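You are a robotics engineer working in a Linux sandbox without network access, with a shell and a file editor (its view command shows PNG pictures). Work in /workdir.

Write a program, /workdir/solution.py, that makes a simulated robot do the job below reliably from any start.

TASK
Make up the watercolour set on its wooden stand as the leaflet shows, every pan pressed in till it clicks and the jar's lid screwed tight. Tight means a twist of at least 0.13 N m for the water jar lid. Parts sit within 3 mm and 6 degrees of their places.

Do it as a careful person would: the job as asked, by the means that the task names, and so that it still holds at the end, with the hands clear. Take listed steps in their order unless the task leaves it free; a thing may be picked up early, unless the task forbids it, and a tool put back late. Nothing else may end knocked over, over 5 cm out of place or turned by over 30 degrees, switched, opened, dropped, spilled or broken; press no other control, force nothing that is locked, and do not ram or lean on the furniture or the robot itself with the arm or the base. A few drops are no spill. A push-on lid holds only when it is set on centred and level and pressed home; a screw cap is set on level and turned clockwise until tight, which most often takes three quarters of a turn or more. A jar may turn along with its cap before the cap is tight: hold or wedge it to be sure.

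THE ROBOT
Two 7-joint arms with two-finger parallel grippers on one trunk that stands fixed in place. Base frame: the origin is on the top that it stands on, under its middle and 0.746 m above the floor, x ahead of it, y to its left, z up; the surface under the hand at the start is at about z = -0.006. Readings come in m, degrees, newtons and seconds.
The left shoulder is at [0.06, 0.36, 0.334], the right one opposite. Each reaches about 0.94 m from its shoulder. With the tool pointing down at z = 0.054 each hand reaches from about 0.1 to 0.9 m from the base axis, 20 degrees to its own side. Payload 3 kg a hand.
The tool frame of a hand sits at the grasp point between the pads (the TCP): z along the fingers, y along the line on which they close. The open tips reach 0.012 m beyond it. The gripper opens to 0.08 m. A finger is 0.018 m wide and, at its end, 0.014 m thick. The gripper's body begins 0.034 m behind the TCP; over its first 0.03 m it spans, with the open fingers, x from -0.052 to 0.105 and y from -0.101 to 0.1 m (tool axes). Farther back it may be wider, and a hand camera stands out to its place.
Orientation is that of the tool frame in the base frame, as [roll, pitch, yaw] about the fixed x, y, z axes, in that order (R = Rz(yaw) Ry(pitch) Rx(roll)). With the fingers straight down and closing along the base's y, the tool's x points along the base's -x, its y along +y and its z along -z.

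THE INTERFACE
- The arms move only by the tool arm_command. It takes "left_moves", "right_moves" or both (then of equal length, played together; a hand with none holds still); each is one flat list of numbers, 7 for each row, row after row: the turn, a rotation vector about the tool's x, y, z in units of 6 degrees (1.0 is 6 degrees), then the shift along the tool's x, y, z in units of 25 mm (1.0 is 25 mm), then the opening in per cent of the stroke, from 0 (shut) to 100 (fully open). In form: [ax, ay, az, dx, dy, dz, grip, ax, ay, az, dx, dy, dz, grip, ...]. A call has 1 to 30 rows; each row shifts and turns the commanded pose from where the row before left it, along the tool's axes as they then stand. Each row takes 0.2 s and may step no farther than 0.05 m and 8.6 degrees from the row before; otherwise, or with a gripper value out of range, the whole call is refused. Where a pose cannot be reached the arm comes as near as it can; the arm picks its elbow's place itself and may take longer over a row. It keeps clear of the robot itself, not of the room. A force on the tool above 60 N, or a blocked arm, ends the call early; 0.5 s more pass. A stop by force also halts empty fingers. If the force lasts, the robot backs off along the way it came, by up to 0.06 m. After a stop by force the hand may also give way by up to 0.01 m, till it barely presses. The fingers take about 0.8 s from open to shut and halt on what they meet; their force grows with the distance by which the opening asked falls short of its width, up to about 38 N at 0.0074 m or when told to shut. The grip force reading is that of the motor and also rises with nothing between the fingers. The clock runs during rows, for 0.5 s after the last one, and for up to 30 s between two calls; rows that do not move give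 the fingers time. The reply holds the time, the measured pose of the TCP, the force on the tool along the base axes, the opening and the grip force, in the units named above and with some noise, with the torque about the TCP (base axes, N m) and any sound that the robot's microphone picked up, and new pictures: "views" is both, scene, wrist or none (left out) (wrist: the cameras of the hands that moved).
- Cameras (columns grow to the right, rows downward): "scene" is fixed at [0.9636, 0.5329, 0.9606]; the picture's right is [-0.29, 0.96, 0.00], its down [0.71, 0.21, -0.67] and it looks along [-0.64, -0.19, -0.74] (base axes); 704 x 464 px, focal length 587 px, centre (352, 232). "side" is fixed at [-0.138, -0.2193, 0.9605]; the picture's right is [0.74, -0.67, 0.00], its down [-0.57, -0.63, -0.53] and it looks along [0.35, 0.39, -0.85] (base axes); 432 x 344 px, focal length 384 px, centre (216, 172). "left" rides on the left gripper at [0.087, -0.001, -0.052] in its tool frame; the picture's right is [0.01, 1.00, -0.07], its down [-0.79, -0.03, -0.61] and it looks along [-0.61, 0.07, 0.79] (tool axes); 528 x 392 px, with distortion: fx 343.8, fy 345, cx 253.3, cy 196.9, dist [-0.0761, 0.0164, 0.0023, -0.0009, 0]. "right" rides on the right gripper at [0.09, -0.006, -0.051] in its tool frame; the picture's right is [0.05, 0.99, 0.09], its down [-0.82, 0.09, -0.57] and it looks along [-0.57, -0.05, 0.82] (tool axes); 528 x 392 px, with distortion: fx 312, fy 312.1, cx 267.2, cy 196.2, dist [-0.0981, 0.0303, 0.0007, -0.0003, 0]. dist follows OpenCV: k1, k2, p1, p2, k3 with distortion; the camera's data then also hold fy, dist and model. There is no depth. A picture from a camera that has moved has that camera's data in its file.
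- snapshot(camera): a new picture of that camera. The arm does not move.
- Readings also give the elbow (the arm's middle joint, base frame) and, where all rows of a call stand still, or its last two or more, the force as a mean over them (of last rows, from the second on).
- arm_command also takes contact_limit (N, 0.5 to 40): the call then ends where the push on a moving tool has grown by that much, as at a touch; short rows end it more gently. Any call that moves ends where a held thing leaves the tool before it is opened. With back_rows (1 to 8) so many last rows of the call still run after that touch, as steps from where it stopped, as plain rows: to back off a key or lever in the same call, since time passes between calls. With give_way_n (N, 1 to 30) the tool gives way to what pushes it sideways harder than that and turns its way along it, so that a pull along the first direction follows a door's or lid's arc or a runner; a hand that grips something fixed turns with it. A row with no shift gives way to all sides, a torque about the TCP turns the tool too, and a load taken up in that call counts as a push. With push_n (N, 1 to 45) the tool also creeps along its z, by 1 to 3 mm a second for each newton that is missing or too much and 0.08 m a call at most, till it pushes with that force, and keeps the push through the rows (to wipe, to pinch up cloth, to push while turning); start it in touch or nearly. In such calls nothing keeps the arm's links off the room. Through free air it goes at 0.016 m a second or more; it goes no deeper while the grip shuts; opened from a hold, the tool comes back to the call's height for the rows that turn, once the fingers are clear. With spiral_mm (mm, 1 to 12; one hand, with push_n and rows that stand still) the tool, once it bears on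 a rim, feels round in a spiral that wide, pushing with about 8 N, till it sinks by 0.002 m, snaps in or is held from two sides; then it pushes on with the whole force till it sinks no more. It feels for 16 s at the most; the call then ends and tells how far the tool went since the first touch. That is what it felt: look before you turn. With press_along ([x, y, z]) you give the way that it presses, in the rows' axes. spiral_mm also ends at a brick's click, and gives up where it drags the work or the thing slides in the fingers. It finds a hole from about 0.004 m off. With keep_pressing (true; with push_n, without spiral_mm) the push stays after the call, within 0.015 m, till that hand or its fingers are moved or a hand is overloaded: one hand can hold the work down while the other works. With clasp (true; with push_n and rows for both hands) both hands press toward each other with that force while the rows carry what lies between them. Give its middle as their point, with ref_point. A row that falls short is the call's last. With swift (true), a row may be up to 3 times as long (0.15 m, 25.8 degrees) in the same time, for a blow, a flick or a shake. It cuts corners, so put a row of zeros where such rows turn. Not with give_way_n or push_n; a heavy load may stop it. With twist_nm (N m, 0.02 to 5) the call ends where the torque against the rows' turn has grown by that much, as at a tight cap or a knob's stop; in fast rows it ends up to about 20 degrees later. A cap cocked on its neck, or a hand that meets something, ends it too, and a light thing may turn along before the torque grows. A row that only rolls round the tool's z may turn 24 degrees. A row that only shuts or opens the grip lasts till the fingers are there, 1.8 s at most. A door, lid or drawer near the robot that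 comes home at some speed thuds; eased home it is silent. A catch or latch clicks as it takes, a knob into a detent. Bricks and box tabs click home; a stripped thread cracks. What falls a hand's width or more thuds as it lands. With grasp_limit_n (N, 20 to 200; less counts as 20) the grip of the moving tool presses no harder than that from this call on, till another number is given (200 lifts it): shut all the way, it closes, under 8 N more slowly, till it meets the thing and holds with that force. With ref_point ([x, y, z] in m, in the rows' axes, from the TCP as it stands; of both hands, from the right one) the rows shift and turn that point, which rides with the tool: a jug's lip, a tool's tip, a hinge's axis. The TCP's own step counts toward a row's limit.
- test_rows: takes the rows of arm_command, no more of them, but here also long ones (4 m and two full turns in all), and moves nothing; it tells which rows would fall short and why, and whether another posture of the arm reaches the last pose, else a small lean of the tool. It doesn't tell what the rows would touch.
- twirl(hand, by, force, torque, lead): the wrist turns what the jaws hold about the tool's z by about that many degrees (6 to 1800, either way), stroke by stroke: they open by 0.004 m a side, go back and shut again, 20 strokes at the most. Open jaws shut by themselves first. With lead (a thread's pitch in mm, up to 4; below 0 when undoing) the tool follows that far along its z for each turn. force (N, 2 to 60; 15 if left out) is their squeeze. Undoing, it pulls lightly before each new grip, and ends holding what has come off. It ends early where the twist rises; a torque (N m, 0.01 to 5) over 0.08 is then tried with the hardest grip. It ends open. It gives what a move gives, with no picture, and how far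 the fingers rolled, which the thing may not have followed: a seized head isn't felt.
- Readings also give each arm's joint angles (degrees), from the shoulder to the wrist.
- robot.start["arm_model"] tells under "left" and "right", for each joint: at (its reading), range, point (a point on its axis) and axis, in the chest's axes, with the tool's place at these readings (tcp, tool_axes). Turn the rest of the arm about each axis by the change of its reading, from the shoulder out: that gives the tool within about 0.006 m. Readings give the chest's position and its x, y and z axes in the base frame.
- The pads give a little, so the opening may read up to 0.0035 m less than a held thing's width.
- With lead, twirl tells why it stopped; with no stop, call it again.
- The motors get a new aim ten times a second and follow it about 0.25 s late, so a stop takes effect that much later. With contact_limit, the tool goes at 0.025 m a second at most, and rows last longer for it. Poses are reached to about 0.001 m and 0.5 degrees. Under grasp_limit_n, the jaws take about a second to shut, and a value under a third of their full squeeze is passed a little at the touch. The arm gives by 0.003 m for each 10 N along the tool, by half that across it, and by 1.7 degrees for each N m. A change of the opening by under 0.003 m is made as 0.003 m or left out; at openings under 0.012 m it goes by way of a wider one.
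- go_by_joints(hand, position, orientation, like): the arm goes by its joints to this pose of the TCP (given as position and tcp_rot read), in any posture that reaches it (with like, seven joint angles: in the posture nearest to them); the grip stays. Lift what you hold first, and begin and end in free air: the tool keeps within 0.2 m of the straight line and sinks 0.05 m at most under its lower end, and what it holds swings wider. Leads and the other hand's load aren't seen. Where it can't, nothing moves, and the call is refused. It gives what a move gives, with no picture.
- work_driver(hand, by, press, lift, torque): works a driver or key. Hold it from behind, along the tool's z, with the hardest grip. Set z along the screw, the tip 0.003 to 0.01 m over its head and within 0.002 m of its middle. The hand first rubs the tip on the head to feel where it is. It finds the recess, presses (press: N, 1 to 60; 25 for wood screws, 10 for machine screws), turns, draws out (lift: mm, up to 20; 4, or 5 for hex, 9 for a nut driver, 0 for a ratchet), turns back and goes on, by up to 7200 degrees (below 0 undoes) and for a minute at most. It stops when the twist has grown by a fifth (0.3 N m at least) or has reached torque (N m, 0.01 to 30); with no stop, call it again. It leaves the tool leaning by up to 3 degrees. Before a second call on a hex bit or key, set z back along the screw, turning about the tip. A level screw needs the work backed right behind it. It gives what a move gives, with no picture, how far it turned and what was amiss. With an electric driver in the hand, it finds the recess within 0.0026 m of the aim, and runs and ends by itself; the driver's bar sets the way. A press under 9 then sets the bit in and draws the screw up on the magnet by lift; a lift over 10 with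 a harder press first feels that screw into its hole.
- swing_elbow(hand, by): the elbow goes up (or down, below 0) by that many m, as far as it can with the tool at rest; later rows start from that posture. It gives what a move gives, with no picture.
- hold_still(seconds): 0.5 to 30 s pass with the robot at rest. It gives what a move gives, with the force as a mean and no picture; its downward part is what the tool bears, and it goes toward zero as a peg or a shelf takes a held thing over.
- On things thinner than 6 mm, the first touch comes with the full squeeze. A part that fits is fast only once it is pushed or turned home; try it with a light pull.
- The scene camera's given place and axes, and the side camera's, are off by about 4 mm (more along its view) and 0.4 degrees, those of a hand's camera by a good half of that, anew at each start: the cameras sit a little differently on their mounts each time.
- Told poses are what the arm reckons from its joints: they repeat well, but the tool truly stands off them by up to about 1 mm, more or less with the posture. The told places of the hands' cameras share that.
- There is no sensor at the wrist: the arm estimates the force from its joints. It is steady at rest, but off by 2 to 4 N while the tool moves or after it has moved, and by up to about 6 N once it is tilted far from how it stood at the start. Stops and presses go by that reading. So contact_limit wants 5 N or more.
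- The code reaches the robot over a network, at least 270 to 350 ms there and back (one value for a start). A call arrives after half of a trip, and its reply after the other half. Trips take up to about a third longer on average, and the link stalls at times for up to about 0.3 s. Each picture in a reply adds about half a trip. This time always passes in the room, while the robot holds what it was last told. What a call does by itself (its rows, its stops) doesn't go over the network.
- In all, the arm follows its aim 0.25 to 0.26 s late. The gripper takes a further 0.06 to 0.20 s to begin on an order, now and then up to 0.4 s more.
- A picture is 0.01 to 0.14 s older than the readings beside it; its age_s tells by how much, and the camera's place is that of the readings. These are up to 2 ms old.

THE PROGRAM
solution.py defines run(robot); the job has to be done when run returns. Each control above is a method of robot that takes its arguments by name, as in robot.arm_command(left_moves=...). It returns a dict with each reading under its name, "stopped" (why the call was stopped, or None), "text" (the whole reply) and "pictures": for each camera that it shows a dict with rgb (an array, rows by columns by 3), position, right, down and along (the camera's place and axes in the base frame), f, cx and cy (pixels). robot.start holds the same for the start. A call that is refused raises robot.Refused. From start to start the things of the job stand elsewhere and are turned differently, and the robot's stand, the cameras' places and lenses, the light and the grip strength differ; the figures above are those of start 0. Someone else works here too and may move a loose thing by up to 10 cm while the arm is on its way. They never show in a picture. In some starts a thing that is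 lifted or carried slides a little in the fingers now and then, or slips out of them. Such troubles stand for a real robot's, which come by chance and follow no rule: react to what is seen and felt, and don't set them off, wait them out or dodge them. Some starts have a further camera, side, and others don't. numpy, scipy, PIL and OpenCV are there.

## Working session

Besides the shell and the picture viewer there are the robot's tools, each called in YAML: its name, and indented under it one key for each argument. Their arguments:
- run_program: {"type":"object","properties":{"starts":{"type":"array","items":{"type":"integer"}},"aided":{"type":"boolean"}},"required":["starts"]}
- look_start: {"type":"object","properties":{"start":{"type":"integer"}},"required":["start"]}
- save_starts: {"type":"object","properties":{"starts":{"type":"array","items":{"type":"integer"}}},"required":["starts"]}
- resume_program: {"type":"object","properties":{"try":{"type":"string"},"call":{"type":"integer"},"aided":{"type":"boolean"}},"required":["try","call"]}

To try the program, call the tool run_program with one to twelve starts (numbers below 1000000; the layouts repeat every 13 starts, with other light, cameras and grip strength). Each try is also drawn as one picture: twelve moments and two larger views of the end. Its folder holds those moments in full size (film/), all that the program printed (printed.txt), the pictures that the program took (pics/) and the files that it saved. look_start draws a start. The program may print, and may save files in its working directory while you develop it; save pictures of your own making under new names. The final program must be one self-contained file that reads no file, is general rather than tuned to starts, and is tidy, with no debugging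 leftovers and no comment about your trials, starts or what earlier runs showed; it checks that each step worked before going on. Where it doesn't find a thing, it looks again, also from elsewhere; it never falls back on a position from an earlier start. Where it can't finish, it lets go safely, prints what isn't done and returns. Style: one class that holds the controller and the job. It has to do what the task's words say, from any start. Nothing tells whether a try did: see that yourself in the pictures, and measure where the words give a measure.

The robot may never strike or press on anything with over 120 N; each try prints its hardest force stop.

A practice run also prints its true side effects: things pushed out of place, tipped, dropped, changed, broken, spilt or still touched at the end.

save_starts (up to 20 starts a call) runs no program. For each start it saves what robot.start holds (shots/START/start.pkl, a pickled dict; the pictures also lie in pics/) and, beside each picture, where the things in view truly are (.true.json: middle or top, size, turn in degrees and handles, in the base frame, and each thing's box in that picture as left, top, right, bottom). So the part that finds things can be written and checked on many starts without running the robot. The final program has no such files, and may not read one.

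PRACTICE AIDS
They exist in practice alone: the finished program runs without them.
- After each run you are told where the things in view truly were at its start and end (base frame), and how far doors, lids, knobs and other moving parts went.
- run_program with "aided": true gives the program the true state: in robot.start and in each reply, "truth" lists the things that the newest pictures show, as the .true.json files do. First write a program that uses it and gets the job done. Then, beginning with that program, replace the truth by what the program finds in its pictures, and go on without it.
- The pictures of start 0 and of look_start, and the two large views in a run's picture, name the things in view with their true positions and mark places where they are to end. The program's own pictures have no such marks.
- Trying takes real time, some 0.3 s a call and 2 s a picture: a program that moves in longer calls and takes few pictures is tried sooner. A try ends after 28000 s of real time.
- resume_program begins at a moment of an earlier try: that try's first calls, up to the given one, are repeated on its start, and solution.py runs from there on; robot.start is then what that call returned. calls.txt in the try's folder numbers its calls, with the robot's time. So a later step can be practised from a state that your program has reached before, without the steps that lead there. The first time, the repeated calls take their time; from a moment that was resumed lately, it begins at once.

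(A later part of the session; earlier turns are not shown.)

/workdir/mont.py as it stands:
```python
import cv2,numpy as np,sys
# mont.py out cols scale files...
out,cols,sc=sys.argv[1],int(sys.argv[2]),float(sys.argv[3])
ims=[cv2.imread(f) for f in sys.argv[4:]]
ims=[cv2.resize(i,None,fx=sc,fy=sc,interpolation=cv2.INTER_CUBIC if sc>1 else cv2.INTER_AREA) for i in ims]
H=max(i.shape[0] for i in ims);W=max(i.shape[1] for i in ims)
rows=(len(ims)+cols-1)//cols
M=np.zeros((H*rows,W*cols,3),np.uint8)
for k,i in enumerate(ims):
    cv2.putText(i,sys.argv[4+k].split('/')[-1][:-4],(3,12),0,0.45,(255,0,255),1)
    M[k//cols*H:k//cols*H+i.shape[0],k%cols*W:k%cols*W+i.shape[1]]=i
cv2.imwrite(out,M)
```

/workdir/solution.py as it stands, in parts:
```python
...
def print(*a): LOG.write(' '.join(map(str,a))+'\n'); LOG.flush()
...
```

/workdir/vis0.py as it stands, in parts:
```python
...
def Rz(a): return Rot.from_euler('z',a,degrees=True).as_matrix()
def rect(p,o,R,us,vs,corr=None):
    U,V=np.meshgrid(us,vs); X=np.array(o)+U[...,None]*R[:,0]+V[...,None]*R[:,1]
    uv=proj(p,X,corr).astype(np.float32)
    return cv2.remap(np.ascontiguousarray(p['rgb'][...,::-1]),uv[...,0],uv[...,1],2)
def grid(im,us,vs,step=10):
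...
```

View /workdir/v/a.png

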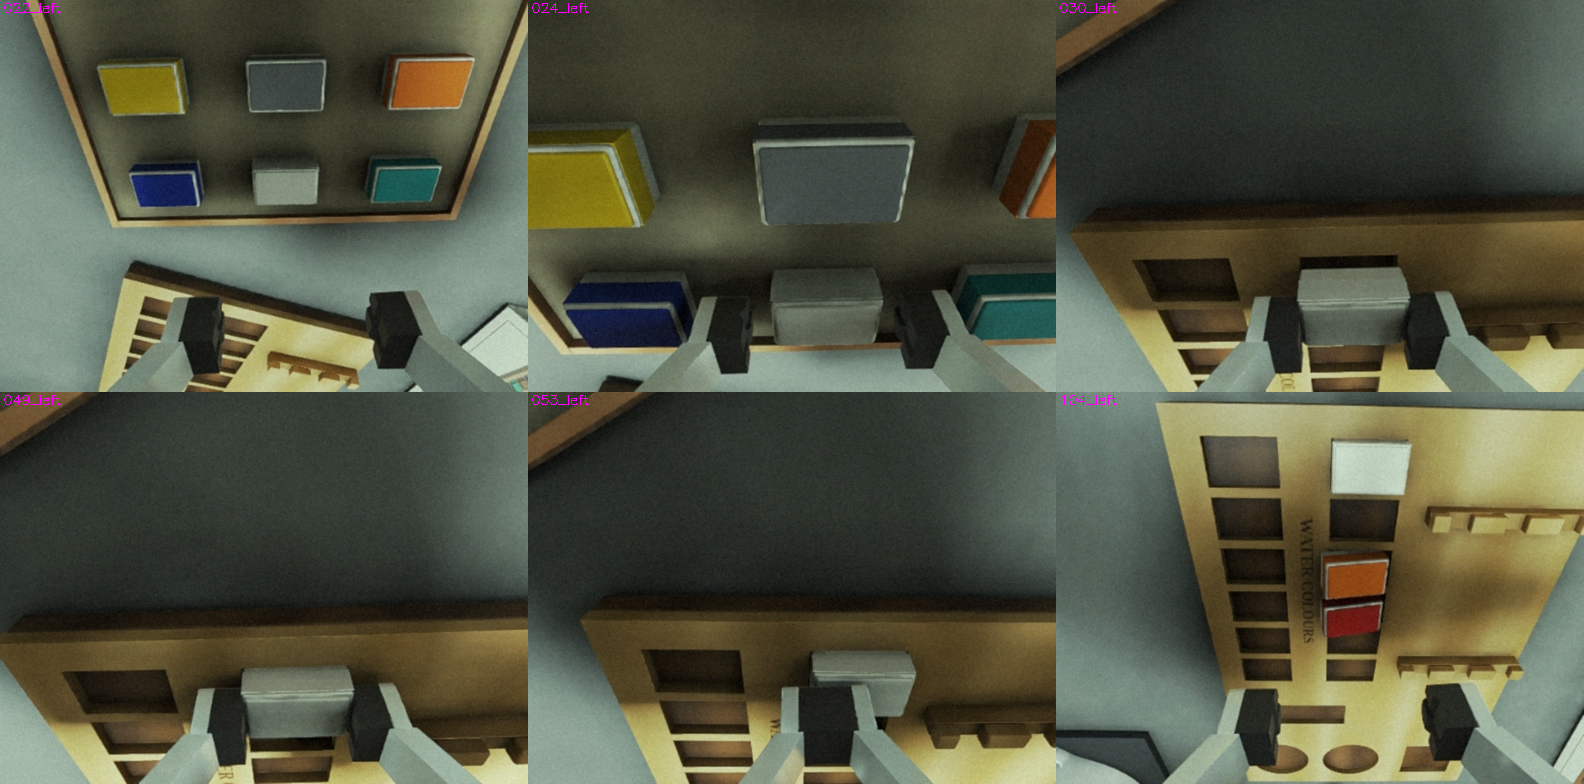

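```bash
mkdir -p /workdir/src; cd /workdir; cat > src/10_geometry.py <<'E'
"""Makes up the watercolour set on its wooden stand as the leaflet shows.

Lengths are in millimetres and angles in degrees; a pose is a 4 x 4 matrix in the base frame.
"""
from types import SimpleNamespace as Record

import cv2
import numpy as np
from scipy.ndimage import gaussian_filter1d
from scipy.optimize import linear_sum_assignment
from scipy.sparse.csgraph import dijkstra
from scipy.spatial.transform import Rotation

# ---------------------------------------------------------------- geometry

X, Y, Z = range(3)
norm = np.linalg.norm
inv = np.linalg.inv


def shift(x=0.0, y=0.0, z=0.0):
    pose = np.eye(4)
    pose[:3, 3] = x, y, z
    return pose


def turn(axis, degrees):
    """A turn about a coordinate axis; an array of angles gives an array of poses."""
    angle = np.radians(degrees)
    pose = np.zeros(np.shape(angle) + (4, 4))
    i, j = (axis + 1) % 3, (axis + 2) % 3
    pose[..., axis, axis] = pose[..., 3, 3] = 1
    pose[..., i, i] = pose[..., j, j] = np.cos(angle)
    pose[..., j, i] = np.sin(angle)
    pose[..., i, j] = -pose[..., j, i]
    return pose


def to_pose(vector):
    """The pose of a shift and a rotation vector."""
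    pose = shift(*vector[:3])
    pose[:3, :3] = cv2.Rodrigues(np.radians(vector[3:6]))[0]
    return pose


def to_vector(pose):
    return np.r_[pose[:3, 3], Rotation.from_matrix(pose[:3, :3]).as_rotvec(degrees=True)]


def apply(pose, points):
    return np.asarray(points, float) @ np.swapaxes(pose[..., :3, :3], -1, -2) + pose[..., None, :3, 3]


def heading_of(pose, axis=X):
    return np.degrees(np.arctan2(pose[Y, axis], pose[X, axis]))


def solid(pose, half=(0, 0, 0), radius=0.0, pad=0.0):
    """A box about a pose, widened by radius around its z and by pad all round."""
    return np.r_[inv(pose)[:3].ravel(), half, radius, pad]


def distances(points, solids):
    """Signed distances from points (..., 3) to each solid."""
    solids = np.asarray(solids, np.float32)
    flat = np.reshape(points, (-1, 3)).astype(np.float32)
    x, y, z = (np.abs(flat @ solids[:, 4 * i:4 * i + 3].T + solids[:, 4 * i + 3]) - solids[:, 12 + i]
               for i in (X, Y, Z))

    def corner(a, b):
        return np.sqrt(np.maximum(a, 0) ** 2 + np.maximum(b, 0) ** 2) + np.minimum(np.maximum(a, b), 0)

    gaps = corner(corner(x, y) - solids[:, 15], z) - solids[:, 16]
    return gaps.reshape(np.shape(points)[:-1] + (len(solids),))


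def clearance(centres, radii, solids, far=60.0):
    """The least gap between each set of balls (..., n, 3) and the solids, counted up to far."""
    low, high = centres.reshape(-1, 3).min(0), centres.reshape(-1, 3).max(0)
    near = distances((low + high) / 2, solids) < norm(high - low) / 2 + np.max(radii) + far
    gaps = distances(centres, np.asarray(solids)[near]).min(-1, initial=1e4) - radii
    return np.minimum(gaps.min(-1), far)


E
cat > src/20_arm.py <<'E'
# ---------------------------------------------------------------- the robot's shape and reach

SIDES = {'left': 1, 'right': -1}
OTHER = {'left': 'right', 'right': 'left'}
MIRROR = np.outer([1, -1, 1, 1], [1, -1, 1, 1])  # the left arm is the right one's mirror image
SHOULDER = shift(60, -360, 334)
UPPER_ARM, FOREARM, WRIST = (82.5, 0, 316), (-82.5, 0, 384), (-88, 0, 207)
JOINT_RANGE = np.array([[-164, 164], [-99, 99], [-164, 164], [28, 174], [-164, 164], [-33, 179], [-209, 119]])
JOINT_COMFORT = np.array([25, 15, 25, 12, 25, 20, 20])
PARKED = np.array([-80.0, -25, 0, 125, 0, 80, -45])
STROKE = 80.0
LENS = shift(89, 0, -52) @ turn(Y, -32)  # about where a hand camera sits, z into its free view

# Balls (x, y, z, radius) that cover the links from the shoulder to the wrist, in the links' frames.
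LINK_BALLS = [np.array(balls, float) for balls in (
    [(0, 55, 0, 72), (0, -55, 0, 72), (0, 0, 100, 65), (0, 0, 170, 60)],
    [(-82, 0, -80, 60), (-40, 30, -30, 60), (0, 55, 0, 60)],
    [(0, -55, 0, 60), (-45, -30, 40, 60), (-82, 0, 95, 60)],
    [(0, 0, -230, 58), (0, 25, -180, 50), (0, 60, -130, 35), (0, 80, -80, 33), (0, 75, 0, 55)],
    [(0, 0, 0, 56), (-44, 0, 0, 50), (-88, 0, -35, 52), (-88, 0, 15, 52)])]
HAND_BALLS = np.array([(0, 0, -140, 47), (-38, -38, -125, 35), (-35, 0, -60, 23), (60, 0, -75, 15), (97, 0, -65, 25)]
                      + [(0, y, z, 30) for y in (-76, -40, 0, 40, 76) for z in (-62, -92)], float)
ARM_RADII = np.vstack(LINK_BALLS + [HAND_BALLS])[:, 3]
UPPER_BALLS, WRIST_BALLS, TOOL_BALLS = slice(0, 4), slice(14, None), slice(19, None)

MAST = [solid(shift(0, 0, 15), (0, 0, 30), 52), solid(shift(0, 0, 65), (0, 0, 22), 40),
        solid(shift(-23, 0, 97), (92, 28, 11)), solid(shift(-87, 0, 104), (0, 0, 17), 30),
        solid(shift(-3, 0, 100) @ turn(Y, -14) @ shift(z=450), (0, 0, 450), 19)]
FEET = {side: [solid(shift(60, 360 * sign, 60), (0, 0, 70), 76), solid(shift(60, 360 * sign, 200), (0, 0, 70), 64),
               solid(shift(-25, 360 * sign, 40), (45, 70, 50), 25)] for side, sign in SIDES.items()}


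def tool_pose(point, heading, lean=0.0):
    """Fingers down with the hand camera looking toward heading; lean raises the camera's side."""
    return shift(*point) @ turn(Z, heading) @ turn(Y, 180 + np.asarray(lean))


def link_frames(side, joints):
    """The frames of the five links and of the tool for postures (..., 7)."""
    q = np.moveaxis(np.asarray(joints, float), -1, 0)
    frames = [SHOULDER @ turn(Z, q[0]) @ turn(Y, q[1])]
    for step in (turn(Z, q[2]) @ shift(*UPPER_ARM), turn(Y, q[3]), shift(*FOREARM) @ turn(Z, q[4]),
                 turn(Y, q[5]), shift(*WRIST) @ turn(Z, q[6])):
        frames.append(frames[-1] @ step)
    return frames if side == 'right' else [frame * MIRROR for frame in frames]


def arm_balls(side, frames):
    flip = [1, -SIDES[side], 1]
    return np.concatenate([apply(frame, balls[:, :3] * flip)
                           for frame, balls in zip(frames, LINK_BALLS + [HAND_BALLS])], -2)


def self_clearance(balls):
    gaps = norm(balls[..., UPPER_BALLS, None, :] - balls[..., None, WRIST_BALLS, :], axis=-1)
    return (gaps - ARM_RADII[UPPER_BALLS, None] - ARM_RADII[WRIST_BALLS]).min((-1, -2))


def gripper_points(opening):
    """Points on the fingers and on the underside of the gripper, in the tool frame."""
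    fingers = [(x, sign * (opening / 2 + y), z) for sign in (-1, 1) for x in (-9, -3, 3, 9)
               for z, thick in ((12, 14), (2, 14), (-8, 15), (-20, 21)) for y in (0, thick / 2, thick)]
    body = [(x, y, z) for y in np.linspace(-101, 101, 13) for x, z in ((-16, -34), (16, -34), (-29, -62), (29, -62))]
    cameras = [(x, y, z) for y in (-18, 18) for x, z in ((-35, -36), (-52, -42), (80, -48), (105, -42), (120, -62))]
    return np.array(fingers + body + cameras, float)


def postures(side, poses):
    """Postures (..., n, 7) that give each tool pose, over a sweep of the last joint; NaN where there is none."""
    poses = np.asarray(poses) if side == 'right' else np.asarray(poses) * MIRROR
    q7 = np.arange(-206.0, 118, 4)
    wrist = inv(SHOULDER) @ poses[..., None, :, :] @ (turn(Z, -q7) @ inv(shift(*WRIST)))
    reach = np.einsum('...ij,...i->...j', wrist[..., :3, :3], wrist[..., :3, 3])
    upper, fore = norm(UPPER_ARM), norm(FOREARM)
    upper_angle, fore_angle = np.arctan2(UPPER_ARM[X], UPPER_ARM[Z]), np.arctan2(FOREARM[X], FOREARM[Z])
    found = []
    with np.errstate(invalid='ignore', divide='ignore'):
        bend = np.arccos(((reach ** 2).sum(-1) - upper ** 2 - fore ** 2) / (2 * upper * fore))
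        q4 = np.degrees(bend + upper_angle - fore_angle)
        across = upper * np.sin(fore_angle - bend) + FOREARM[X]
        along = upper * np.cos(fore_angle - bend) + FOREARM[Z]
        swivel = np.arcsin(-reach[..., Y] / across)
        for twist in (swivel, np.copysign(np.pi, swivel) - swivel):
            q6 = np.degrees(np.arctan2(across * np.cos(twist), along) - np.arctan2(reach[..., X], reach[..., Z]))
            q5, q6 = np.degrees(twist), (q6 + 90) % 360 - 90
            r = wrist @ turn(Y, -q6) @ turn(Z, -q5) @ turn(Y, -q4)
            for sign in (1, -1):
                q1 = np.degrees(np.arctan2(sign * r[..., Y, Z], sign * r[..., X, Z]))
                q2 = np.degrees(sign * np.arccos(r[..., Z, Z]))
                q3 = np.degrees(np.arctan2(sign * r[..., Z, Y], -sign * r[..., Z, X]))
                found.append(np.stack([q1, q2, q3, q4, q5, q6, q7 + 0 * q1], -1))
    found = np.concatenate(found, -2)
    found[~((found > JOINT_RANGE[:, 0] + 1.5) & (found < JOINT_RANGE[:, 1] - 1.5)).all(-1)] = np.nan
    return found


def strain(joints):
    """How awkward postures are: near the joints' ends or with the elbow swung out."""
    margin = np.minimum(joints - JOINT_RANGE[:, 0], JOINT_RANGE[:, 1] - joints)
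    cost = 4 * (np.maximum(1 - margin / JOINT_COMFORT, 0) ** 2).sum(-1)
    cost += (joints[..., 4] / 80) ** 2 + (joints[..., 2] / 140) ** 2 + np.maximum(1 - joints[..., 3] / 70, 0)
    return np.nan_to_num(cost, nan=np.inf)


def crowding(gap, least, ample):
    """A cost that is nil for an ample gap and infinite under the least one."""
    return np.where(gap < least, np.inf, 3 * np.maximum((ample - gap) / (ample - least), 0) ** 2)


E
cat > src/50_control.py <<'E'
class WatercolourJob:
    """Drives both arms, keeps track of the things on the table and does the job."""

    def __init__(self, robot):
        self.robot = robot
        self.state = dict(robot.start)
        self.aim = {side: self.tool(side) for side in SIDES}  # the commanded poses, which rows start from
        self.opening = {side: STROKE for side in SIDES}
        self.mount = {side: np.eye(4) for side in SIDES}  # corrections to the hand cameras' told places
        self.easel = None
        self.held = None

    # ------------------------------------------------------------ controller

    def call(self, control, **arguments):
        reply = getattr(self.robot, control)(**arguments)
        self.state.update(reply)
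        return reply

    def tool(self, side):
        pose = shift(*np.multiply(self.state[side + '_position'], 1000))
        pose[:3, :3] = Rotation.from_euler('xyz', self.state[side + '_tcp_rot'], degrees=True).as_matrix()
        return pose

    def joints(self, side):
        return np.array(self.state[side + '_joint angles'], float)

    def rows(self, side, goals, pace):
        """Rows that lead in straight lines through the goals, pace millimetres each at the most."""
        rows, here = [], self.aim[side]
        for goal in goals:
            start, way = here, to_vector(inv(here) @ goal)
            count = int(max(norm(way[:3]) / pace, norm(way[3:]) / 6)) + 1
            for i in range(1, count + 1):
                step = to_vector(inv(here) @ start @ to_pose(way * i / count))
                rows += [*step[3:] / 6, *step[:3] / 25, 100 * self.opening[side] / STROKE]
                here = here @ to_pose(step)
        return [float(number) for number in rows]

    def glide(self, side, *goals, pace=25.0, **options):
        """Moves the tool in straight lines through the goals; with none, it stands still for a row."""
        goals = goals or [self.aim[side]]
        rows = self.rows(side, goals, pace)
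        for first in range(0, len(rows), 7 * 30):
            reply = self.call('arm_command', **{side + '_moves': rows[first:first + 7 * 30]}, **options)
            if reply['stopped']:
                break
        self.aim[side] = self.tool(side) if reply['stopped'] else goals[-1]
        return reply

    def tall_things(self, side):
        other = OTHER[side]
        balls = arm_balls(other, link_frames(other, self.joints(other)))
        return MAST + FEET[other] + [solid(shift(*ball), pad=radius) for ball, radius in zip(balls, ARM_RADII)]

    def low_things(self):
        return [solid(np.eye(4), (3000, 3000, 310))]

    def arm_gap(self, side, frames, tall, low):
        """The least gap between the arm in each posture and the robot or the room."""
        balls = arm_balls(side, frames)
        links = slice(UPPER_BALLS.stop, TOOL_BALLS.start)
        return np.min([clearance(balls, ARM_RADII, tall), self_clearance(balls),
                       clearance(balls[..., WRIST_BALLS, :], ARM_RADII[WRIST_BALLS], FEET[side]),
                       clearance(balls[..., links, :], ARM_RADII[links], low)], 0)

    def best_postures(self, side, tracks):
        """For tracks of tool poses (n, k, 4, 4): the cost of each and the posture to begin it in."""
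        options = postures(side, tracks)
        costs = strain(options).max(1) + np.nan_to_num(np.abs(options[:, 0] - self.joints(side)).max(-1)) / 400
        costs[costs > np.sort(costs, 1)[:, 23:24]] = np.inf
        track, option = np.nonzero(np.isfinite(costs))
        if len(track):
            frames = link_frames(side, options[track, :, option])
            gaps = self.arm_gap(side, frames, self.tall_things(side), self.low_things())
            costs[track, option] += crowding(gaps.min(1), 8, 45)
        return costs.min(1), options[np.arange(len(costs)), 0, costs.argmin(1)]

    def way_is_clear(self, side, start, end, tall, low):
        """Whether turning all joints evenly from one posture to the other keeps clear of everything."""
        share = np.linspace(0, 1, int(np.abs(end - start).max() / 3) + 3)[:, None]
        frames = link_frames(side, start + share * (end - start))
        path = frames[-1][:, :3, 3]
        if (norm(path - path[0] - share * (path[-1] - path[0]), axis=1).max() > 180
                or path[:, Z].min() < min(path[0, Z], path[-1, Z]) - 35):
            return False
        points = gripper_points(self.opening[side])
        for gaps, wanted in ((clearance(apply(frames[-1], points), 0, low + tall), 22),
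                             (self.arm_gap(side, frames, tall, low), 28)):
            if gaps.min() < min(wanted, gaps[0] - 2, gaps[-1] - 2):
                return False
        return True

    def route(self, side, goal, refused):
        """Postures that lead to the goal by clear joint moves, leaving out the refused moves."""
        start, tall, low = self.joints(side), self.tall_things(side), self.low_things()
        nodes = [start, goal]
        for share in (0, 0.5, 1):
            near = start + share * (goal - start)
            pose = link_frames(side, near)[-1]
            for options in postures(side, [shift(z=lift) @ pose for lift in (50, 120, 220, 330)]):
                costs = strain(options) + np.nan_to_num(np.abs(options - near).max(-1)) / 30
                if np.isfinite(costs.min()):
                    nodes.append(options[costs.argmin()])
        nodes += [(swing, lean, 0, bend, 0, 180 - lean - bend, roll) for swing in (-80, -40, 0, 35, 70)
                  for lean, bend in ((-25, 125), (5, 100)) for roll in (-160, -50, 60)]
        nodes = np.array(nodes, float)
        lengths = np.abs(nodes[:, None] - nodes).max(-1) + 60
        for end in refused:
            lengths[0, np.abs(nodes - end).max(-1) < 3] = 0
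        clear = set()
        while True:
            before = dijkstra(lengths, indices=0, return_predecessors=True)[1]
            if before[1] < 0:
                return []
            chain = [1]
            while chain[0] != 0:
                chain.insert(0, before[chain[0]])
            for a, b in zip(chain, chain[1:]):
                if (a, b) not in clear and not self.way_is_clear(side, nodes[a], nodes[b], tall, low):
                    lengths[a, b] = lengths[b, a] = 0
                    break
                clear.add((a, b))
            else:
                return list(nodes[chain[1:]])

    def travel(self, side, goal):
        """Takes the arm to a posture through free air and tells whether it got there."""
        refused = []
        for _ in range(8):
            stops = self.route(side, goal, refused)
            if not stops:
                return False
            for stop in stops:
                pose = link_frames(side, stop)[-1]
                angles = Rotation.from_matrix(pose[:3, :3]).as_euler('xyz', degrees=True)
                try:
                    reply = self.call('go_by_joints', hand=side, position=(pose[:3, 3] / 1000).tolist(),
                                      orientation=angles.tolist(), like=stop.tolist())
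                except self.robot.Refused:
                    refused.append(stop)
                    break
                self.aim[side] = self.tool(side) if reply['stopped'] else pose
                if reply['stopped']:
                    return False
            else:
                return True
        return False

E
cat > exp/logger.py <<'E'

import pickle, time, traceback
_LOG = open('log.txt', 'w')
_T0 = time.time()
_SHOTS = []
def log(*a):
    _LOG.write(' '.join(np.array2string(np.asarray(x), precision=2, suppress_small=True, max_line_width=300) if isinstance(x, (np.ndarray, np.floating, float)) else str(x) for x in a) + '\n'); _LOG.flush()
class Spy:
    def __init__(s, robot):
        s.r = robot; s.start = robot.start; s.Refused = robot.Refused; s.n = 0; s.truth = robot.start.get('truth')
    def __getattr__(s, name):
        def f(**k):
            s.n += 1
            side = k.get('hand') or ('left' if 'left_moves' in k else 'right')
            o = {a: (np.round(b, 3).tolist() if isinstance(b, (list, float)) else b) for a, b in k.items() if not a.endswith('_moves') and a not in ('hand', 'orientation', 'like', 'position')}
            try:
                r = getattr(s.r, name)(**k)
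            except s.r.Refused as e:
                log(f'  #{s.n} REFUSED', name, side, np.round(k.get('position', 0), 3), np.round(k.get('like', 0)), e); raise
            x = {a: b for a, b in r.items() if not a.startswith(('left_', 'right_', 'chest', 'stopped in')) and a not in ('text', 'pictures', 'clock', 'truth', 'stops so far') and b is not None and 'allow' not in a}
            if 'clock' in r:
                q = np.array(r[side + '_joint angles'])
                log(f"  #{s.n} {r['clock']:.0f}s/{time.time()-_T0:.0f}", name[:5], side[0], np.array(r[side + '_position']) * 1000, np.round(r[side + '_tcp_rot']), 'F', np.round(r[side + '_contact_force']), 'w', round(r[side + '_gripper_width'] * 1000, 1),
                    *(['q', q.round(), 'dq', round(np.abs(q - k['like']).max())] if 'like' in k else []), o or '', x or '')
            else: log(f'  #{s.n}', name, o, x)
            if r.get('pictures'):
                s.truth = r.get('truth')
                with open('shots.pkl', 'ab') as fh: pickle.dump(dict(r, n=s.n), fh)
            return r
        return f
E
cat > exp/survey.py <<'E'

def run(robot):
    j = WatercolourJob(Spy(robot))
    for side in SIDES:
        j.glide(side, shift(z=400 - j.aim[side][Z, 3]) @ j.aim[side], pace=40)
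    log(j.travel('right', PARKED))
    for side, sign in SIDES.items():
        for x, y, heading, lean in ((280, 430, 0, 25), (400, 200, 0, 5), (230, 70, -40, 20)):
            lens = tool_pose((x, y * sign, 0), heading * sign, lean) @ turn(Y, -32)
            pose = lens @ shift(z=460 / lens[Z, Z]) @ inv(LENS)
            t = time.time()
            cost, q = j.best_postures(side, pose[None, None])
            log('view', side, pose[:3, 3], cost, q, time.time() - t)
            if np.isfinite(cost[0]) and j.travel(side, q[0]): j.glide(side, views='wrist')
        if side == 'left': j.travel(side, PARKED)
E
cat src/10* src/20* src/50* exp/logger.py exp/survey.py > solution.py; mkdir -p /tmp/w; cd /tmp/w; python3 -c "
import sys; sys.path.insert(0,'/workdir')
from solution import *
for side in SIDES:
  q=np.array([27.8, 33.1, 5.2, 83.7, -3.2, 63.3, 34])
  P=link_frames(side,q)[-1]; Q=postures(side,P); ok=np.isfinite(Q[:,0]); print(P[:3,3],ok.sum(), np.abs(link_frames(side,Q[ok])[-1]-P).max(), np.abs(Q[ok]-q).max(1).min())
class R:
  Refused=ValueError
  start=pickle.load(open('/workdir/shots/8/start.pkl','rb'))
  def arm_command(s,**k): return dict(stopped=None)
  def go_by_joints(s,hand,position,orientation,like): print(hand,np.round(position,2),np.round(like)); return {'stopped':None,hand+'_joint angles':like}
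t=time.time();run(R());print(time.time()-t)
"; grep view log.txt | grep -v '#'
```

```text
[662.73164451 -14.38933748 248.25656487] 23 3.979039320256561e-13 2.842170943040401e-14
[662.73164451  14.38933748 248.25656487] 23 3.979039320256561e-13 2.842170943040401e-14
right [ 0.55 -0.52  0.43] [-37.  -8.  18. 114.   2.  74.  -2.]
right [ 0.13 -0.78  0.46] [-80. -25.   0. 125.   0.  80. -45.]
left [0.28 0.43 0.38] [-16. -43.   3. 148.  -4.  99. -14.]
left [0.25 0.2  0.4 ] [ 27. -57.   8. 153.   9.  88.  30.]
left [0.21 0.09 0.38] [ 51. -33.   5. 141.   8.  91.  14.]
left [0.42 0.42 0.47] [-11. -29.   0. 125.   3.  93. -14.]
left [0.13 0.78 0.46] [-80. -25.   0. 125.   0.  80. -45.]
right [ 0.28 -0.43  0.38] [-43. -48.  24. 148.   6.  99. -30.]
right [ 0.25 -0.2   0.4 ] [ 21. -58.  12. 153.  12.  89.  26.]
right [ 0.21 -0.09  0.38] [ 51. -33.   5. 141.   8.  91.  14.]
0.06790423393249512
view left [282.2  430.   375.26] [0.11] [[-15.79 -42.98   2.65 148.35  -4.22  98.87 -14.  ]] 0.
view left [249.75 200.   400.44] [0.13] [[ 26.67 -56.79   7.75 153.11   9.03  87.8   30.  ]] 0.
view left [205.54  90.52 380.7 ] [0.07] [[ 51.11 -32.76   5.42 140.58   8.07  91.47  14.  ]] 0.
view right [ 282.2  -430.    375.26] [0.13] [[-43.17 -47.72  24.26 148.3    5.64  99.11 -30.  ]] 0.
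view right [ 249.75 -200.    400.44] [0.19] [[ 20.75 -57.6   11.84 152.92  12.23  88.69  26.  ]] 0.
view right [205.54 -90.52 380.7 ] [0.09] [[ 51.11 -32.76   5.42 140.58   8.07  91.47  14.  ]] 0.
```

run_program:
  starts: [0,2,5,8]

```text
start 0: the program ran to its end; ended at 39 s after 18 calls; force stops 0; side effects: none; picture: runs/006_start0/film.png
truly, at the start (base frame, m): wooden paint stand middle [0.308, 0.179, 0.01], turned -92.0 degrees; mixing dish middle [0.15, 0.067, 0.003], turned 21.0 degrees; mixing dish middle [0.197, -0.031, 0.003], turned 23.0 degrees; square water jar middle [0.113, -0.09, 0.017], turned -96.0 degrees; block eraser middle [0.318, -0.064, 0.002], turned 20.0 degrees; red round brush middle [0.486, -0.137, 0.014], turned -83.0 degrees; blue wash brush middle [0.405, -0.146, 0.014], turned -83.0 degrees; yellow sketching pencil middle [0.445, -0.139, 0.014], turned -83.0 degrees; white paint pan middle [0.276, 0.436, 0.009], turned -110.0 degrees; yellow paint pan middle [0.23, 0.513, 0.009], turned -110.0 degrees; grey paint pan middle [0.295, 0.489, 0.009], turned -110.0 degrees; red paint pan middle [0.314, 0.543, 0.009], turned -110.0 degrees; pink paint pan middle [0.268, 0.619, 0.009], turned -110.0 degrees; green paint pan middle [0.333, 0.596, 0.009], turned -110.0 degrees; blue paint pan middle [0.211, 0.459, 0.009], turned -110.0 degrees; teal paint pan middle [0.341, 0.413, 0.009], turned -110.0 degrees
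truly, at the end (base frame, m): wooden paint stand middle [0.308, 0.179, 0.01], turned -92.0 degrees; mixing dish middle [0.15, 0.067, 0.003], turned 21.0 degrees; mixing dish middle [0.197, -0.031, 0.003], turned 23.0 degrees; square water jar middle [0.113, -0.09, 0.017], turned -96.0 degrees; block eraser middle [0.318, -0.064, 0.002], turned 20.0 degrees; red round brush middle [0.486, -0.137, 0.014], turned -83.0 degrees; blue wash brush middle [0.405, -0.146, 0.014], turned -83.0 degrees; yellow sketching pencil middle [0.445, -0.139, 0.014], turned -83.0 degrees; white paint pan middle [0.276, 0.436, 0.009], turned -110.0 degrees; yellow paint pan middle [0.23, 0.513, 0.009], turned -110.0 degrees; grey paint pan middle [0.295, 0.489, 0.009], turned -110.0 degrees; red paint pan middle [0.314, 0.543, 0.009], turned -110.0 degrees; pink paint pan middle [0.268, 0.619, 0.009], turned -110.0 degrees; green paint pan middle [0.333, 0.596, 0.009], turned -110.0 degrees; blue paint pan middle [0.211, 0.459, 0.009], turned -110.0 degrees; teal paint pan middle [0.341, 0.413, 0.009], turned -110.0 degrees

start 2: the program ran to its end; ended at 32 s after 17 calls; force stops 0; side effects: none; picture: runs/006_start2/film.png
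truly, at the start (base frame, m): wooden paint stand middle [0.282, -0.175, 0.016], turned -87.0 degrees; mixing dish middle [0.186, -0.388, 0.009], turned 3.0 degrees; mixing dish middle [0.228, -0.464, 0.009], turned 6.0 degrees; square water jar middle [0.218, -0.552, 0.023], turned -60.0 degrees; block eraser middle [0.344, -0.386, 0.008], turned 12.0 degrees; red round brush middle [0.515, -0.443, 0.02], turned -61.0 degrees; blue wash brush middle [0.442, -0.484, 0.02], turned -61.0 degrees; yellow sketching pencil middle [0.477, -0.462, 0.02], turned -61.0 degrees; white paint pan middle [0.231, 0.062, 0.014], turned -91.0 degrees; yellow paint pan middle [0.161, 0.121, 0.014], turned -91.0 degrees; grey paint pan middle [0.232, 0.12, 0.014], turned -91.0 degrees; red paint pan middle [0.233, 0.178, 0.014], turned -91.0 degrees; pink paint pan middle [0.163, 0.237, 0.014], turned -91.0 degrees; green paint pan middle [0.234, 0.236, 0.014], turned -91.0 degrees; blue paint pan middle [0.16, 0.063, 0.014], turned -91.0 degrees; teal paint pan middle [0.302, 0.06, 0.014], turned -91.0 degrees
truly, at the end (base frame, m): wooden paint stand middle [0.282, -0.175, 0.016], turned -87.0 degrees; mixing dish middle [0.186, -0.388, 0.009], turned 3.0 degrees; mixing dish middle [0.228, -0.464, 0.009], turned 6.0 degrees; square water jar middle [0.218, -0.552, 0.023], turned -60.0 degrees; block eraser middle [0.344, -0.386, 0.008], turned 12.0 degrees; red round brush middle [0.515, -0.443, 0.02], turned -61.0 degrees; blue wash brush middle [0.442, -0.484, 0.02], turned -61.0 degrees; yellow sketching pencil middle [0.477, -0.462, 0.02], turned -61.0 degrees; white paint pan middle [0.231, 0.062, 0.014], turned -91.0 degrees; yellow paint pan middle [0.161, 0.121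, 0.014], turned -91.0 degrees; grey paint pan middle [0.232, 0.12, 0.014], turned -91.0 degrees; red paint pan middle [0.233, 0.178, 0.014], turned -91.0 degrees; pink paint pan middle [0.163, 0.237, 0.014], turned -91.0 degrees; green paint pan middle [0.234, 0.236, 0.014], turned -91.0 degrees; blue paint pan middle [0.16, 0.063, 0.014], turned -91.0 degrees; teal paint pan middle [0.302, 0.06, 0.014], turned -91.0 degrees

start 5: the program ran to its end; ended at 34 s after 17 calls; force stops 0; side effects: none; picture: runs/006_start5/film.png
truly, at the start (base frame, m): wooden paint stand middle [0.243, -0.157, 0.007], turned -92.0 degrees; mixing dish middle [0.235, -0.384, 0.0], turned -1.0 degrees; mixing dish middle [0.16, -0.463, 0.0], turned -9.0 degrees; square water jar middle [0.232, -0.573, 0.014], turned -68.0 degrees; block eraser middle [0.297, -0.431, -0.001], turned -18.0 degrees; red round brush middle [0.575, -0.388, 0.011], turned -80.0 degrees; blue wash brush middle [0.493, -0.402, 0.011], turned -80.0 degrees; yellow sketching pencil middle [0.534, -0.393, 0.011], turned -80.0 degrees; white paint pan middle [0.291, 0.119, 0.006], turned -64.0 degrees; yellow paint pan middle [0.214, 0.137, 0.006], turned -64.0 degrees; grey paint pan middle [0.269, 0.164, 0.006], turned -64.0 degrees; red paint pan middle [0.247, 0.209, 0.006], turned -64.0 degrees; pink paint pan middle [0.169, 0.227, 0.006], turned -64.0 degrees; orange paint pan middle [0.324, 0.191, 0.006], turned -64.0 degrees; blue paint pan middle [0.236, 0.092, 0.006], turned -64.0 degrees; green paint pan middle [0.224, 0.254, 0.006], turned -64.0 degrees
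truly, at the end (base frame, m): wooden paint stand middle [0.243, -0.157, 0.007], turned -92.0 degrees; mixing dish middle [0.235, -0.384, 0.0], turned -1.0 degrees; mixing dish middle [0.16, -0.463, 0.0], turned -9.0 degrees; square water jar middle [0.232, -0.573, 0.014], turned -68.0 degrees; block eraser middle [0.297, -0.431, -0.001], turned -18.0 degrees; red round brush middle [0.575, -0.388, 0.011], turned -80.0 degrees; blue wash brush middle [0.493, -0.402, 0.011], turned -80.0 degrees; yellow sketching pencil middle [0.534, -0.393, 0.011], turned -80.0 degrees; white paint pan middle [0.291, 0.119, 0.006], turned -64.0 degrees; yellow paint pan middle [0.214, 0.137, 0.006], turned -64.0 degrees; grey paint pan middle [0.269, 0.164, 0.006], turned -64.0 degrees; red paint pan middle [0.247, 0.209, 0.006], turned -64.0 degrees; pink paint pan middle [0.169, 0.227, 0.006], turned -64.0 degrees; orange paint pan middle [0.324, 0.191, 0.006], turned -64.0 degrees; blue paint pan middle [0.236, 0.092, 0.006], turned -64.0 degrees; green paint pan middle [0.224, 0.254, 0.006], turned -64.0 degrees

start 8: the program ran to its end; ended at 35 s after 18 calls; force stops 0; side effects: none; picture: runs/006_start8/film.png
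truly, at the start (base frame, m): wooden paint stand middle [0.253, 0.217, 0.006], turned -135.0 degrees; mixing dish middle [0.016, 0.137, 0.0], turned -16.0 degrees; mixing dish middle [0.075, 0.065, 0.0], turned -68.0 degrees; square water jar middle [-0.089, 0.03, 0.013], turned -162.0 degrees; block eraser middle [0.145, -0.003, -0.001], turned -53.0 degrees; red round brush middle [0.188, -0.195, 0.01], turned -167.0 degrees; blue wash brush middle [0.17, -0.119, 0.01], turned -167.0 degrees; yellow sketching pencil middle [0.181, -0.157, 0.01], turned -167.0 degrees; white paint pan middle [0.359, 0.45, 0.005], turned -147.0 degrees; yellow paint pan middle [0.367, 0.528, 0.005], turned -147.0 degrees; teal paint pan middle [0.393, 0.399, 0.005], turned -147.0 degrees; red paint pan middle [0.442, 0.505, 0.005], turned -147.0 degrees; pink paint pan middle [0.45, 0.583, 0.005], turned -147.0 degrees; purple paint pan middle [0.518, 0.481, 0.005], turned -147.0 degrees; blue paint pan middle [0.325, 0.501, 0.005], turned -147.0 degrees; green paint pan middle [0.484, 0.532, 0.005], turned -147.0 degrees
truly, at the end (base frame, m): wooden paint stand middle [0.253, 0.217, 0.006], turned -135.0 degrees; mixing dish middle [0.016, 0.137, 0.0], turned -16.0 degrees; mixing dish middle [0.075, 0.065, 0.0], turned -68.0 degrees; square water jar middle [-0.089, 0.03, 0.013], turned -162.0 degrees; block eraser middle [0.145, -0.003, -0.001], turned -53.0 degrees; red round brush middle [0.188, -0.195, 0.01], turned -167.0 degrees; blue wash brush middle [0.17, -0.119, 0.01], turned -167.0 degrees; yellow sketching pencil middle [0.181, -0.157, 0.01], turned -167.0 degrees; white paint pan middle [0.359, 0.45, 0.005], turned -147.0 degrees; yellow paint pan middle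 [0.367, 0.528, 0.005], turned -147.0 degrees; teal paint pan middle [0.393, 0.399, 0.005], turned -147.0 degrees; red paint pan middle [0.442, 0.505, 0.005], turned -147.0 degrees; pink paint pan middle [0.45, 0.583, 0.005], turned -147.0 degrees; purple paint pan middle [0.518, 0.481, 0.005], turned -147.0 degrees; blue paint pan middle [0.325, 0.501, 0.005], turned -147.0 degrees; green paint pan middle [0.484, 0.532, 0.005], turned -147.0 degrees
```

```bash
cd /workdir; R=$(ls -d runs/* | tail -1); cat $R/log.txt | cut -c1-220; python3 mont.py v/a.png 3 1 $(for r in $(ls -d runs/* | tail -4); do ls $r/pics/*.png | grep -v /000_ ; done | sed -n '1,6p;19,24p')
```

```text
  #1 1s/1 arm_c l [404.5 536.3 400.1] [-180.    0. -180.] F [ 0.  1. -0.] w 80.  
  #2 3s/2 arm_c r [481.7  50.5 400.4] [ 180.    0. -180.] F [-1. -2. -0.] w 80.  
  #3 6s/3 go_by r [ 541.9 -514.9  492.6] [-179.    0.  163.] F [ 1. -1. -2.] w 80. q [-32. -10.  13. 106.   2.  84.  -2.] dq 1  
  #4 9s/5 go_by r [ 132.9 -775.1  462.3] [-180.   -0.  145.] F [-1.  1. -1.] w 80. q [-80. -25.   0. 125.   0.  80. -45.] dq 0  
True
view left [282.2  430.   375.26] [0.07] [[-15.79 -42.98   2.65 148.35  -4.22  98.87 -14.  ]] 0.
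  #5 10s/6 go_by l [282.6 429.8 375.5] [ 180.  -25. -180.] F [3. 1. 0.] w 80. q [-16. -43.   3. 148.  -4.  99. -14.] dq 0  
  #6 11s/7 arm_c l [282.3 429.9 375.3] [-180.  -25. -180.] F [ 3.  1. -0.] w 80. {'views': 'wrist'} 
view left [249.75 200.   400.44] [0.13] [[ 26.67 -56.79   7.75 153.11   9.03  87.8   30.  ]] 0.
  #7 14s/8 go_by l [249.8 200.  400.2] [180.  -5. 180.] F [3. 2. 0.] w 80. q [ 26. -57.   8. 153.   9.  88.  30.] dq 1  
  #8 15s/9 arm_c l [250.  200.1 400.2] [-180.   -5.  180.] F [3. 2. 0.] w 80. {'views': 'wrist'} 
view left [205.54  90.52 380.7 ] [0.07] [[ 51.11 -32.76   5.42 140.58   8.07  91.47  14.  ]] 0.
  #9 17s/10 go_by l [205.3  90.  380.2] [180. -20. 140.] F [5. 2. 2.] w 80. q [ 50. -33.   7. 140.   9.  92.  14.] dq 1  
  #10 18s/11 arm_c l [205.8  90.4 380.9] [-180.  -20.  140.] F [ 2.  2. -0.] w 80. {'views': 'wrist'} 
  #11 20s/12 go_by l [419.  420.7 639.5] [-175.   -9.  176.] F [ 3.  1. -0.] w 80. q [  0. -20.  -8.  91.   1. 118. -10.] dq 0  
  #12 24s/14 go_by l [133.  774.8 462.6] [-180.    0. -145.] F [3. 1. 1.] w 80. q [-80. -25.   0. 125.   0.  80. -46.] dq 1  
view right [ 282.2  -430.    375.26] [0.13] [[-43.17 -47.72  24.26 148.3    5.64  99.11 -30.  ]] 0.
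  #13 26s/15 go_by r [ 281.9 -429.2  375.2] [-180.  -25.  180.] F [-1.  1. -2.] w 80. q [-44. -48.  25. 148.   6.  99. -30.] dq 1  
  #14 27s/16 arm_c r [ 282.3 -429.9  375.3] [-180.  -25.  180.] F [-1.  1. -2.] w 80. {'views': 'wrist'} 
view right [ 249.75 -200.    400.44] [0.19] [[ 20.75 -57.6   11.84 152.92  12.23  88.69  26.  ]] 0.
  #15 30s/18 go_by r [ 249.9 -200.2  400.9] [-180.   -5.  180.] F [-1. -2. -1.] w 80. q [ 20. -58.  12. 153.  12.  89.  26.] dq 0  
  #16 31s/19 arm_c r [ 249.8 -200.1  400.8] [-180.   -5.  180.] F [-1. -2. -1.] w 80. {'views': 'wrist'} 
view right [205.54 -90.52 380.7 ] [0.09] [[ 51.11 -32.76   5.42 140.58   8.07  91.47  14.  ]] 0.
  #17 33s/20 go_by r [205.6 -90.4 380.2] [-180.  -20. -140.] F [-2.  0. -0.] w 80. q [ 50. -33.   7. 141.   8.  92.  13.] dq 1  
  #18 34s/21 arm_c r [205.7 -90.8 380.3] [ 180.  -20. -140.] F [-2.  0. -0.] w 80. {'views': 'wrist'} 
```

View /workdir/v/a.png

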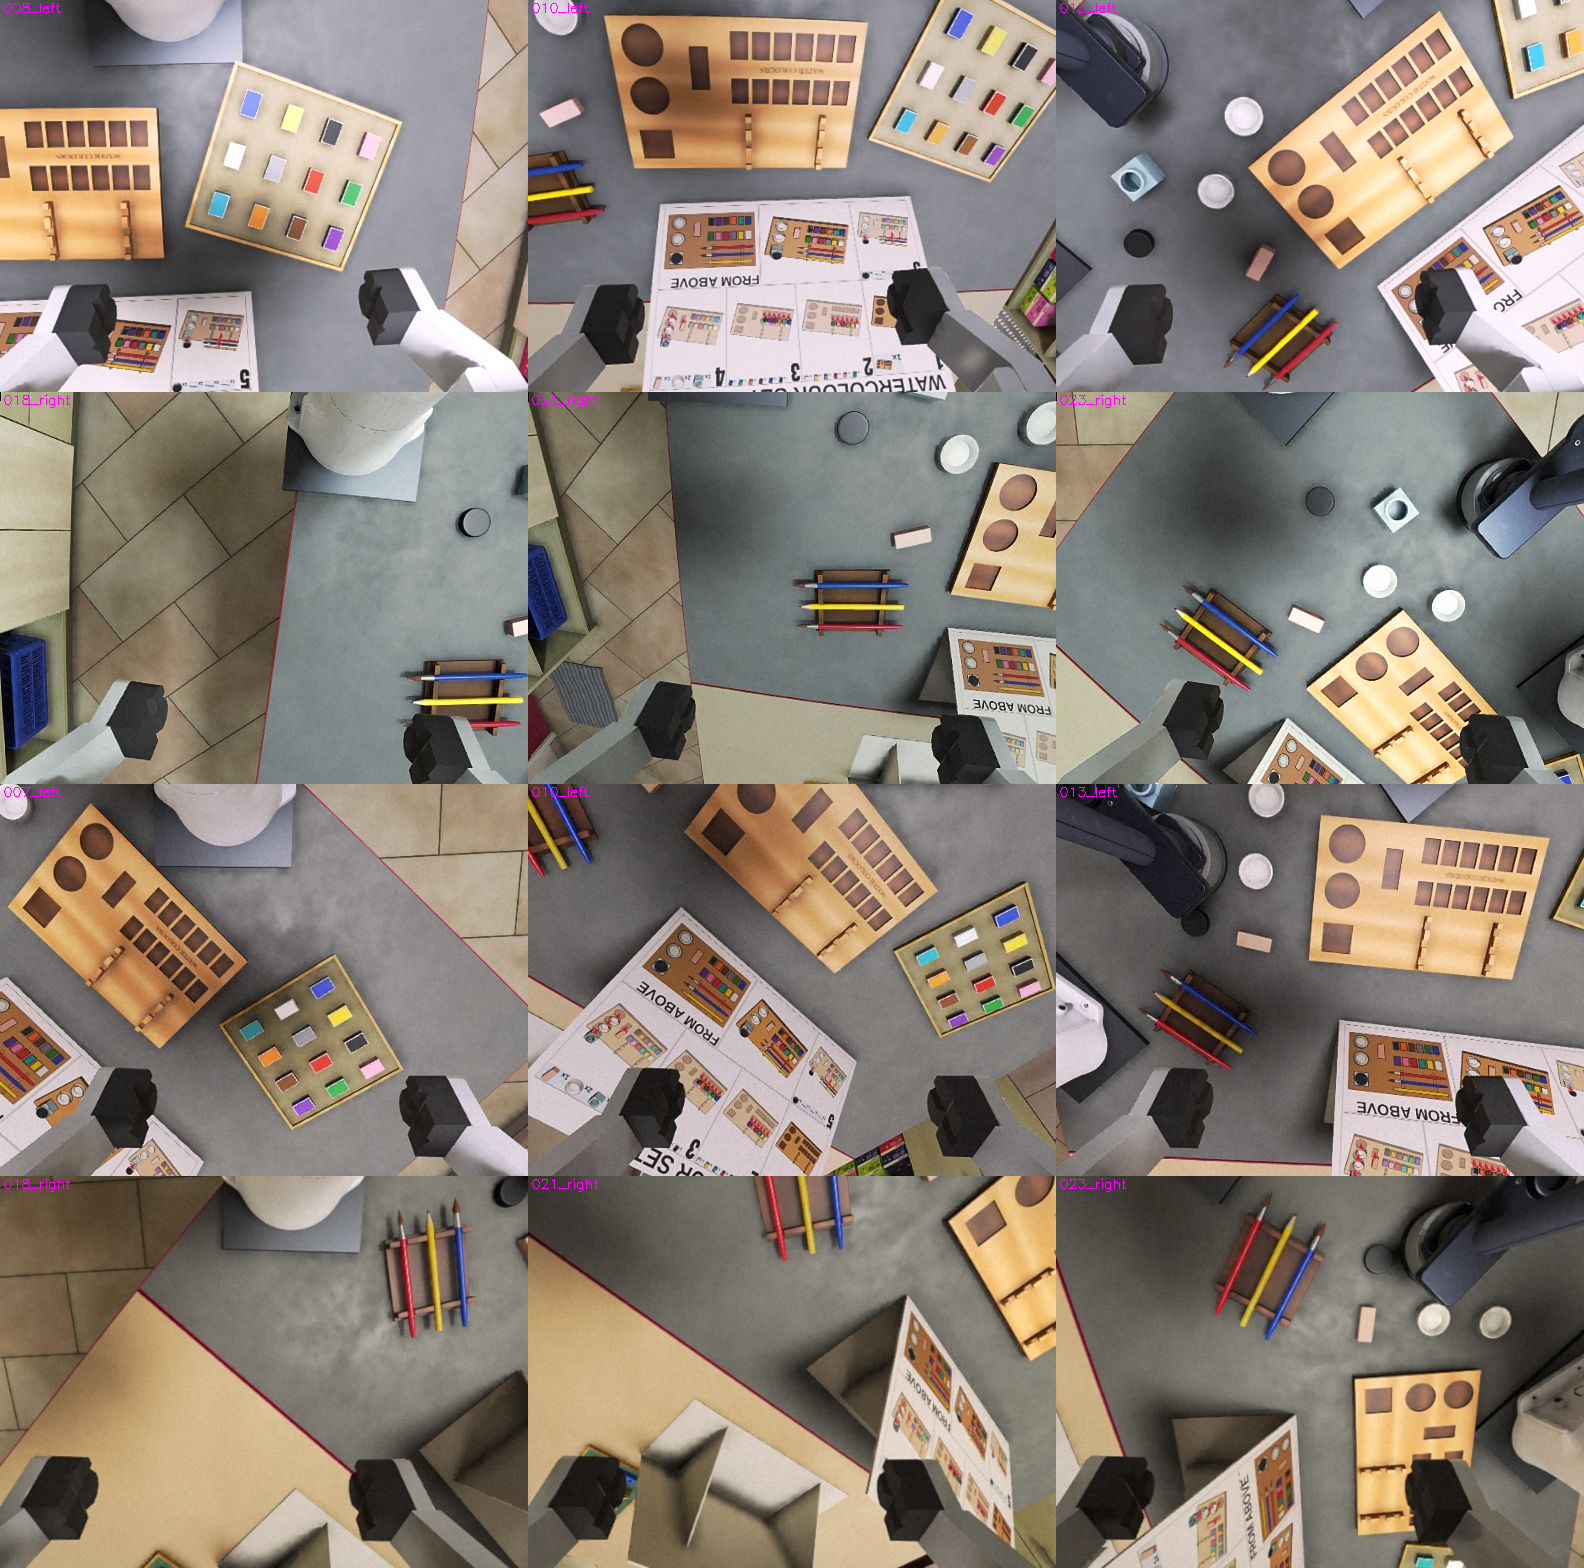

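```bash
cd /workdir
cat > m2.py <<'E'
from vis0 import *
S=pickle.load(open('runs/004_start1/shots.pkl','rb'));S5=pickle.load(open('runs/005_start1/shots.pkl','rb'))
x,C=pickle.load(open('fit1.pkl','rb'));c=np.mean(C,0)
s=x[4]/1000
def g(p,o,R,u,v0,v1,c,st):
    us=np.arange(-u,u,2*u/400)[:400];vs=np.arange(v1,v0,-2*u/400)[:300]
    im=rect(p,o,R,us*s,vs*s,c).astype(float)
    im=((im-im.min())/(im.max()-im.min()))**.7*255
    return cv2.copyMakeBorder(grid(im.astype(np.uint8),us,vs,st),0,300,0,0,0)[:300]
R=Rz(-63); V=R[:,[1,2]];H=R[:,[1,0]]
p=S5[1]['pictures']['left']; o=np.array([.2697,.1562,.0003])
ims=[g(p,o-R[:,0]*10.5*s,V,20,-5,25,c,5),g(p,o+[0,0,15*s],H,20,-15,15,c,5)]
q=S5[8];p=q['pictures']['left'];R=Rz(-87);o=np.array(q['left_position'])-[0,0,.0189]
ims.append(g(p,o-R[:,0]*10.5*s,R[:,[1,2]],20,-5,25,c,5))
def crop(p,u,v,r): return cv2.resize((255*(p['rgb'][v-r*3//4:v+r*3//4,u-r:u+r,::-1]/255)**.8).astype(np.uint8),(400,300),interpolation=2)
ims+=[crop(S[3]['pictures']['left'],128,268,48),crop(S[13]['pictures']['right'],195,158,72),crop(S[13]['pictures']['right'],340,125,52),crop(S[14]['pictures']['right'],472,125,56),crop(S[0]['pictures']['left'],75,33,44)]
us=np.arange(-100,100,.125);vs=np.arange(52,-52,-.125)
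im=grid(rect(S[10]['pictures']['right'],[.469,-.478,.013],Rz(-88),us*s,vs*s),us,vs,10)
cv2.imwrite('v/a.png',np.vstack([np.hstack(ims[:4]),np.hstack(ims[4:]),im[:160],im[360:480],im[680:]]))
E
python3 m2.py
```

```text
(no output)
```

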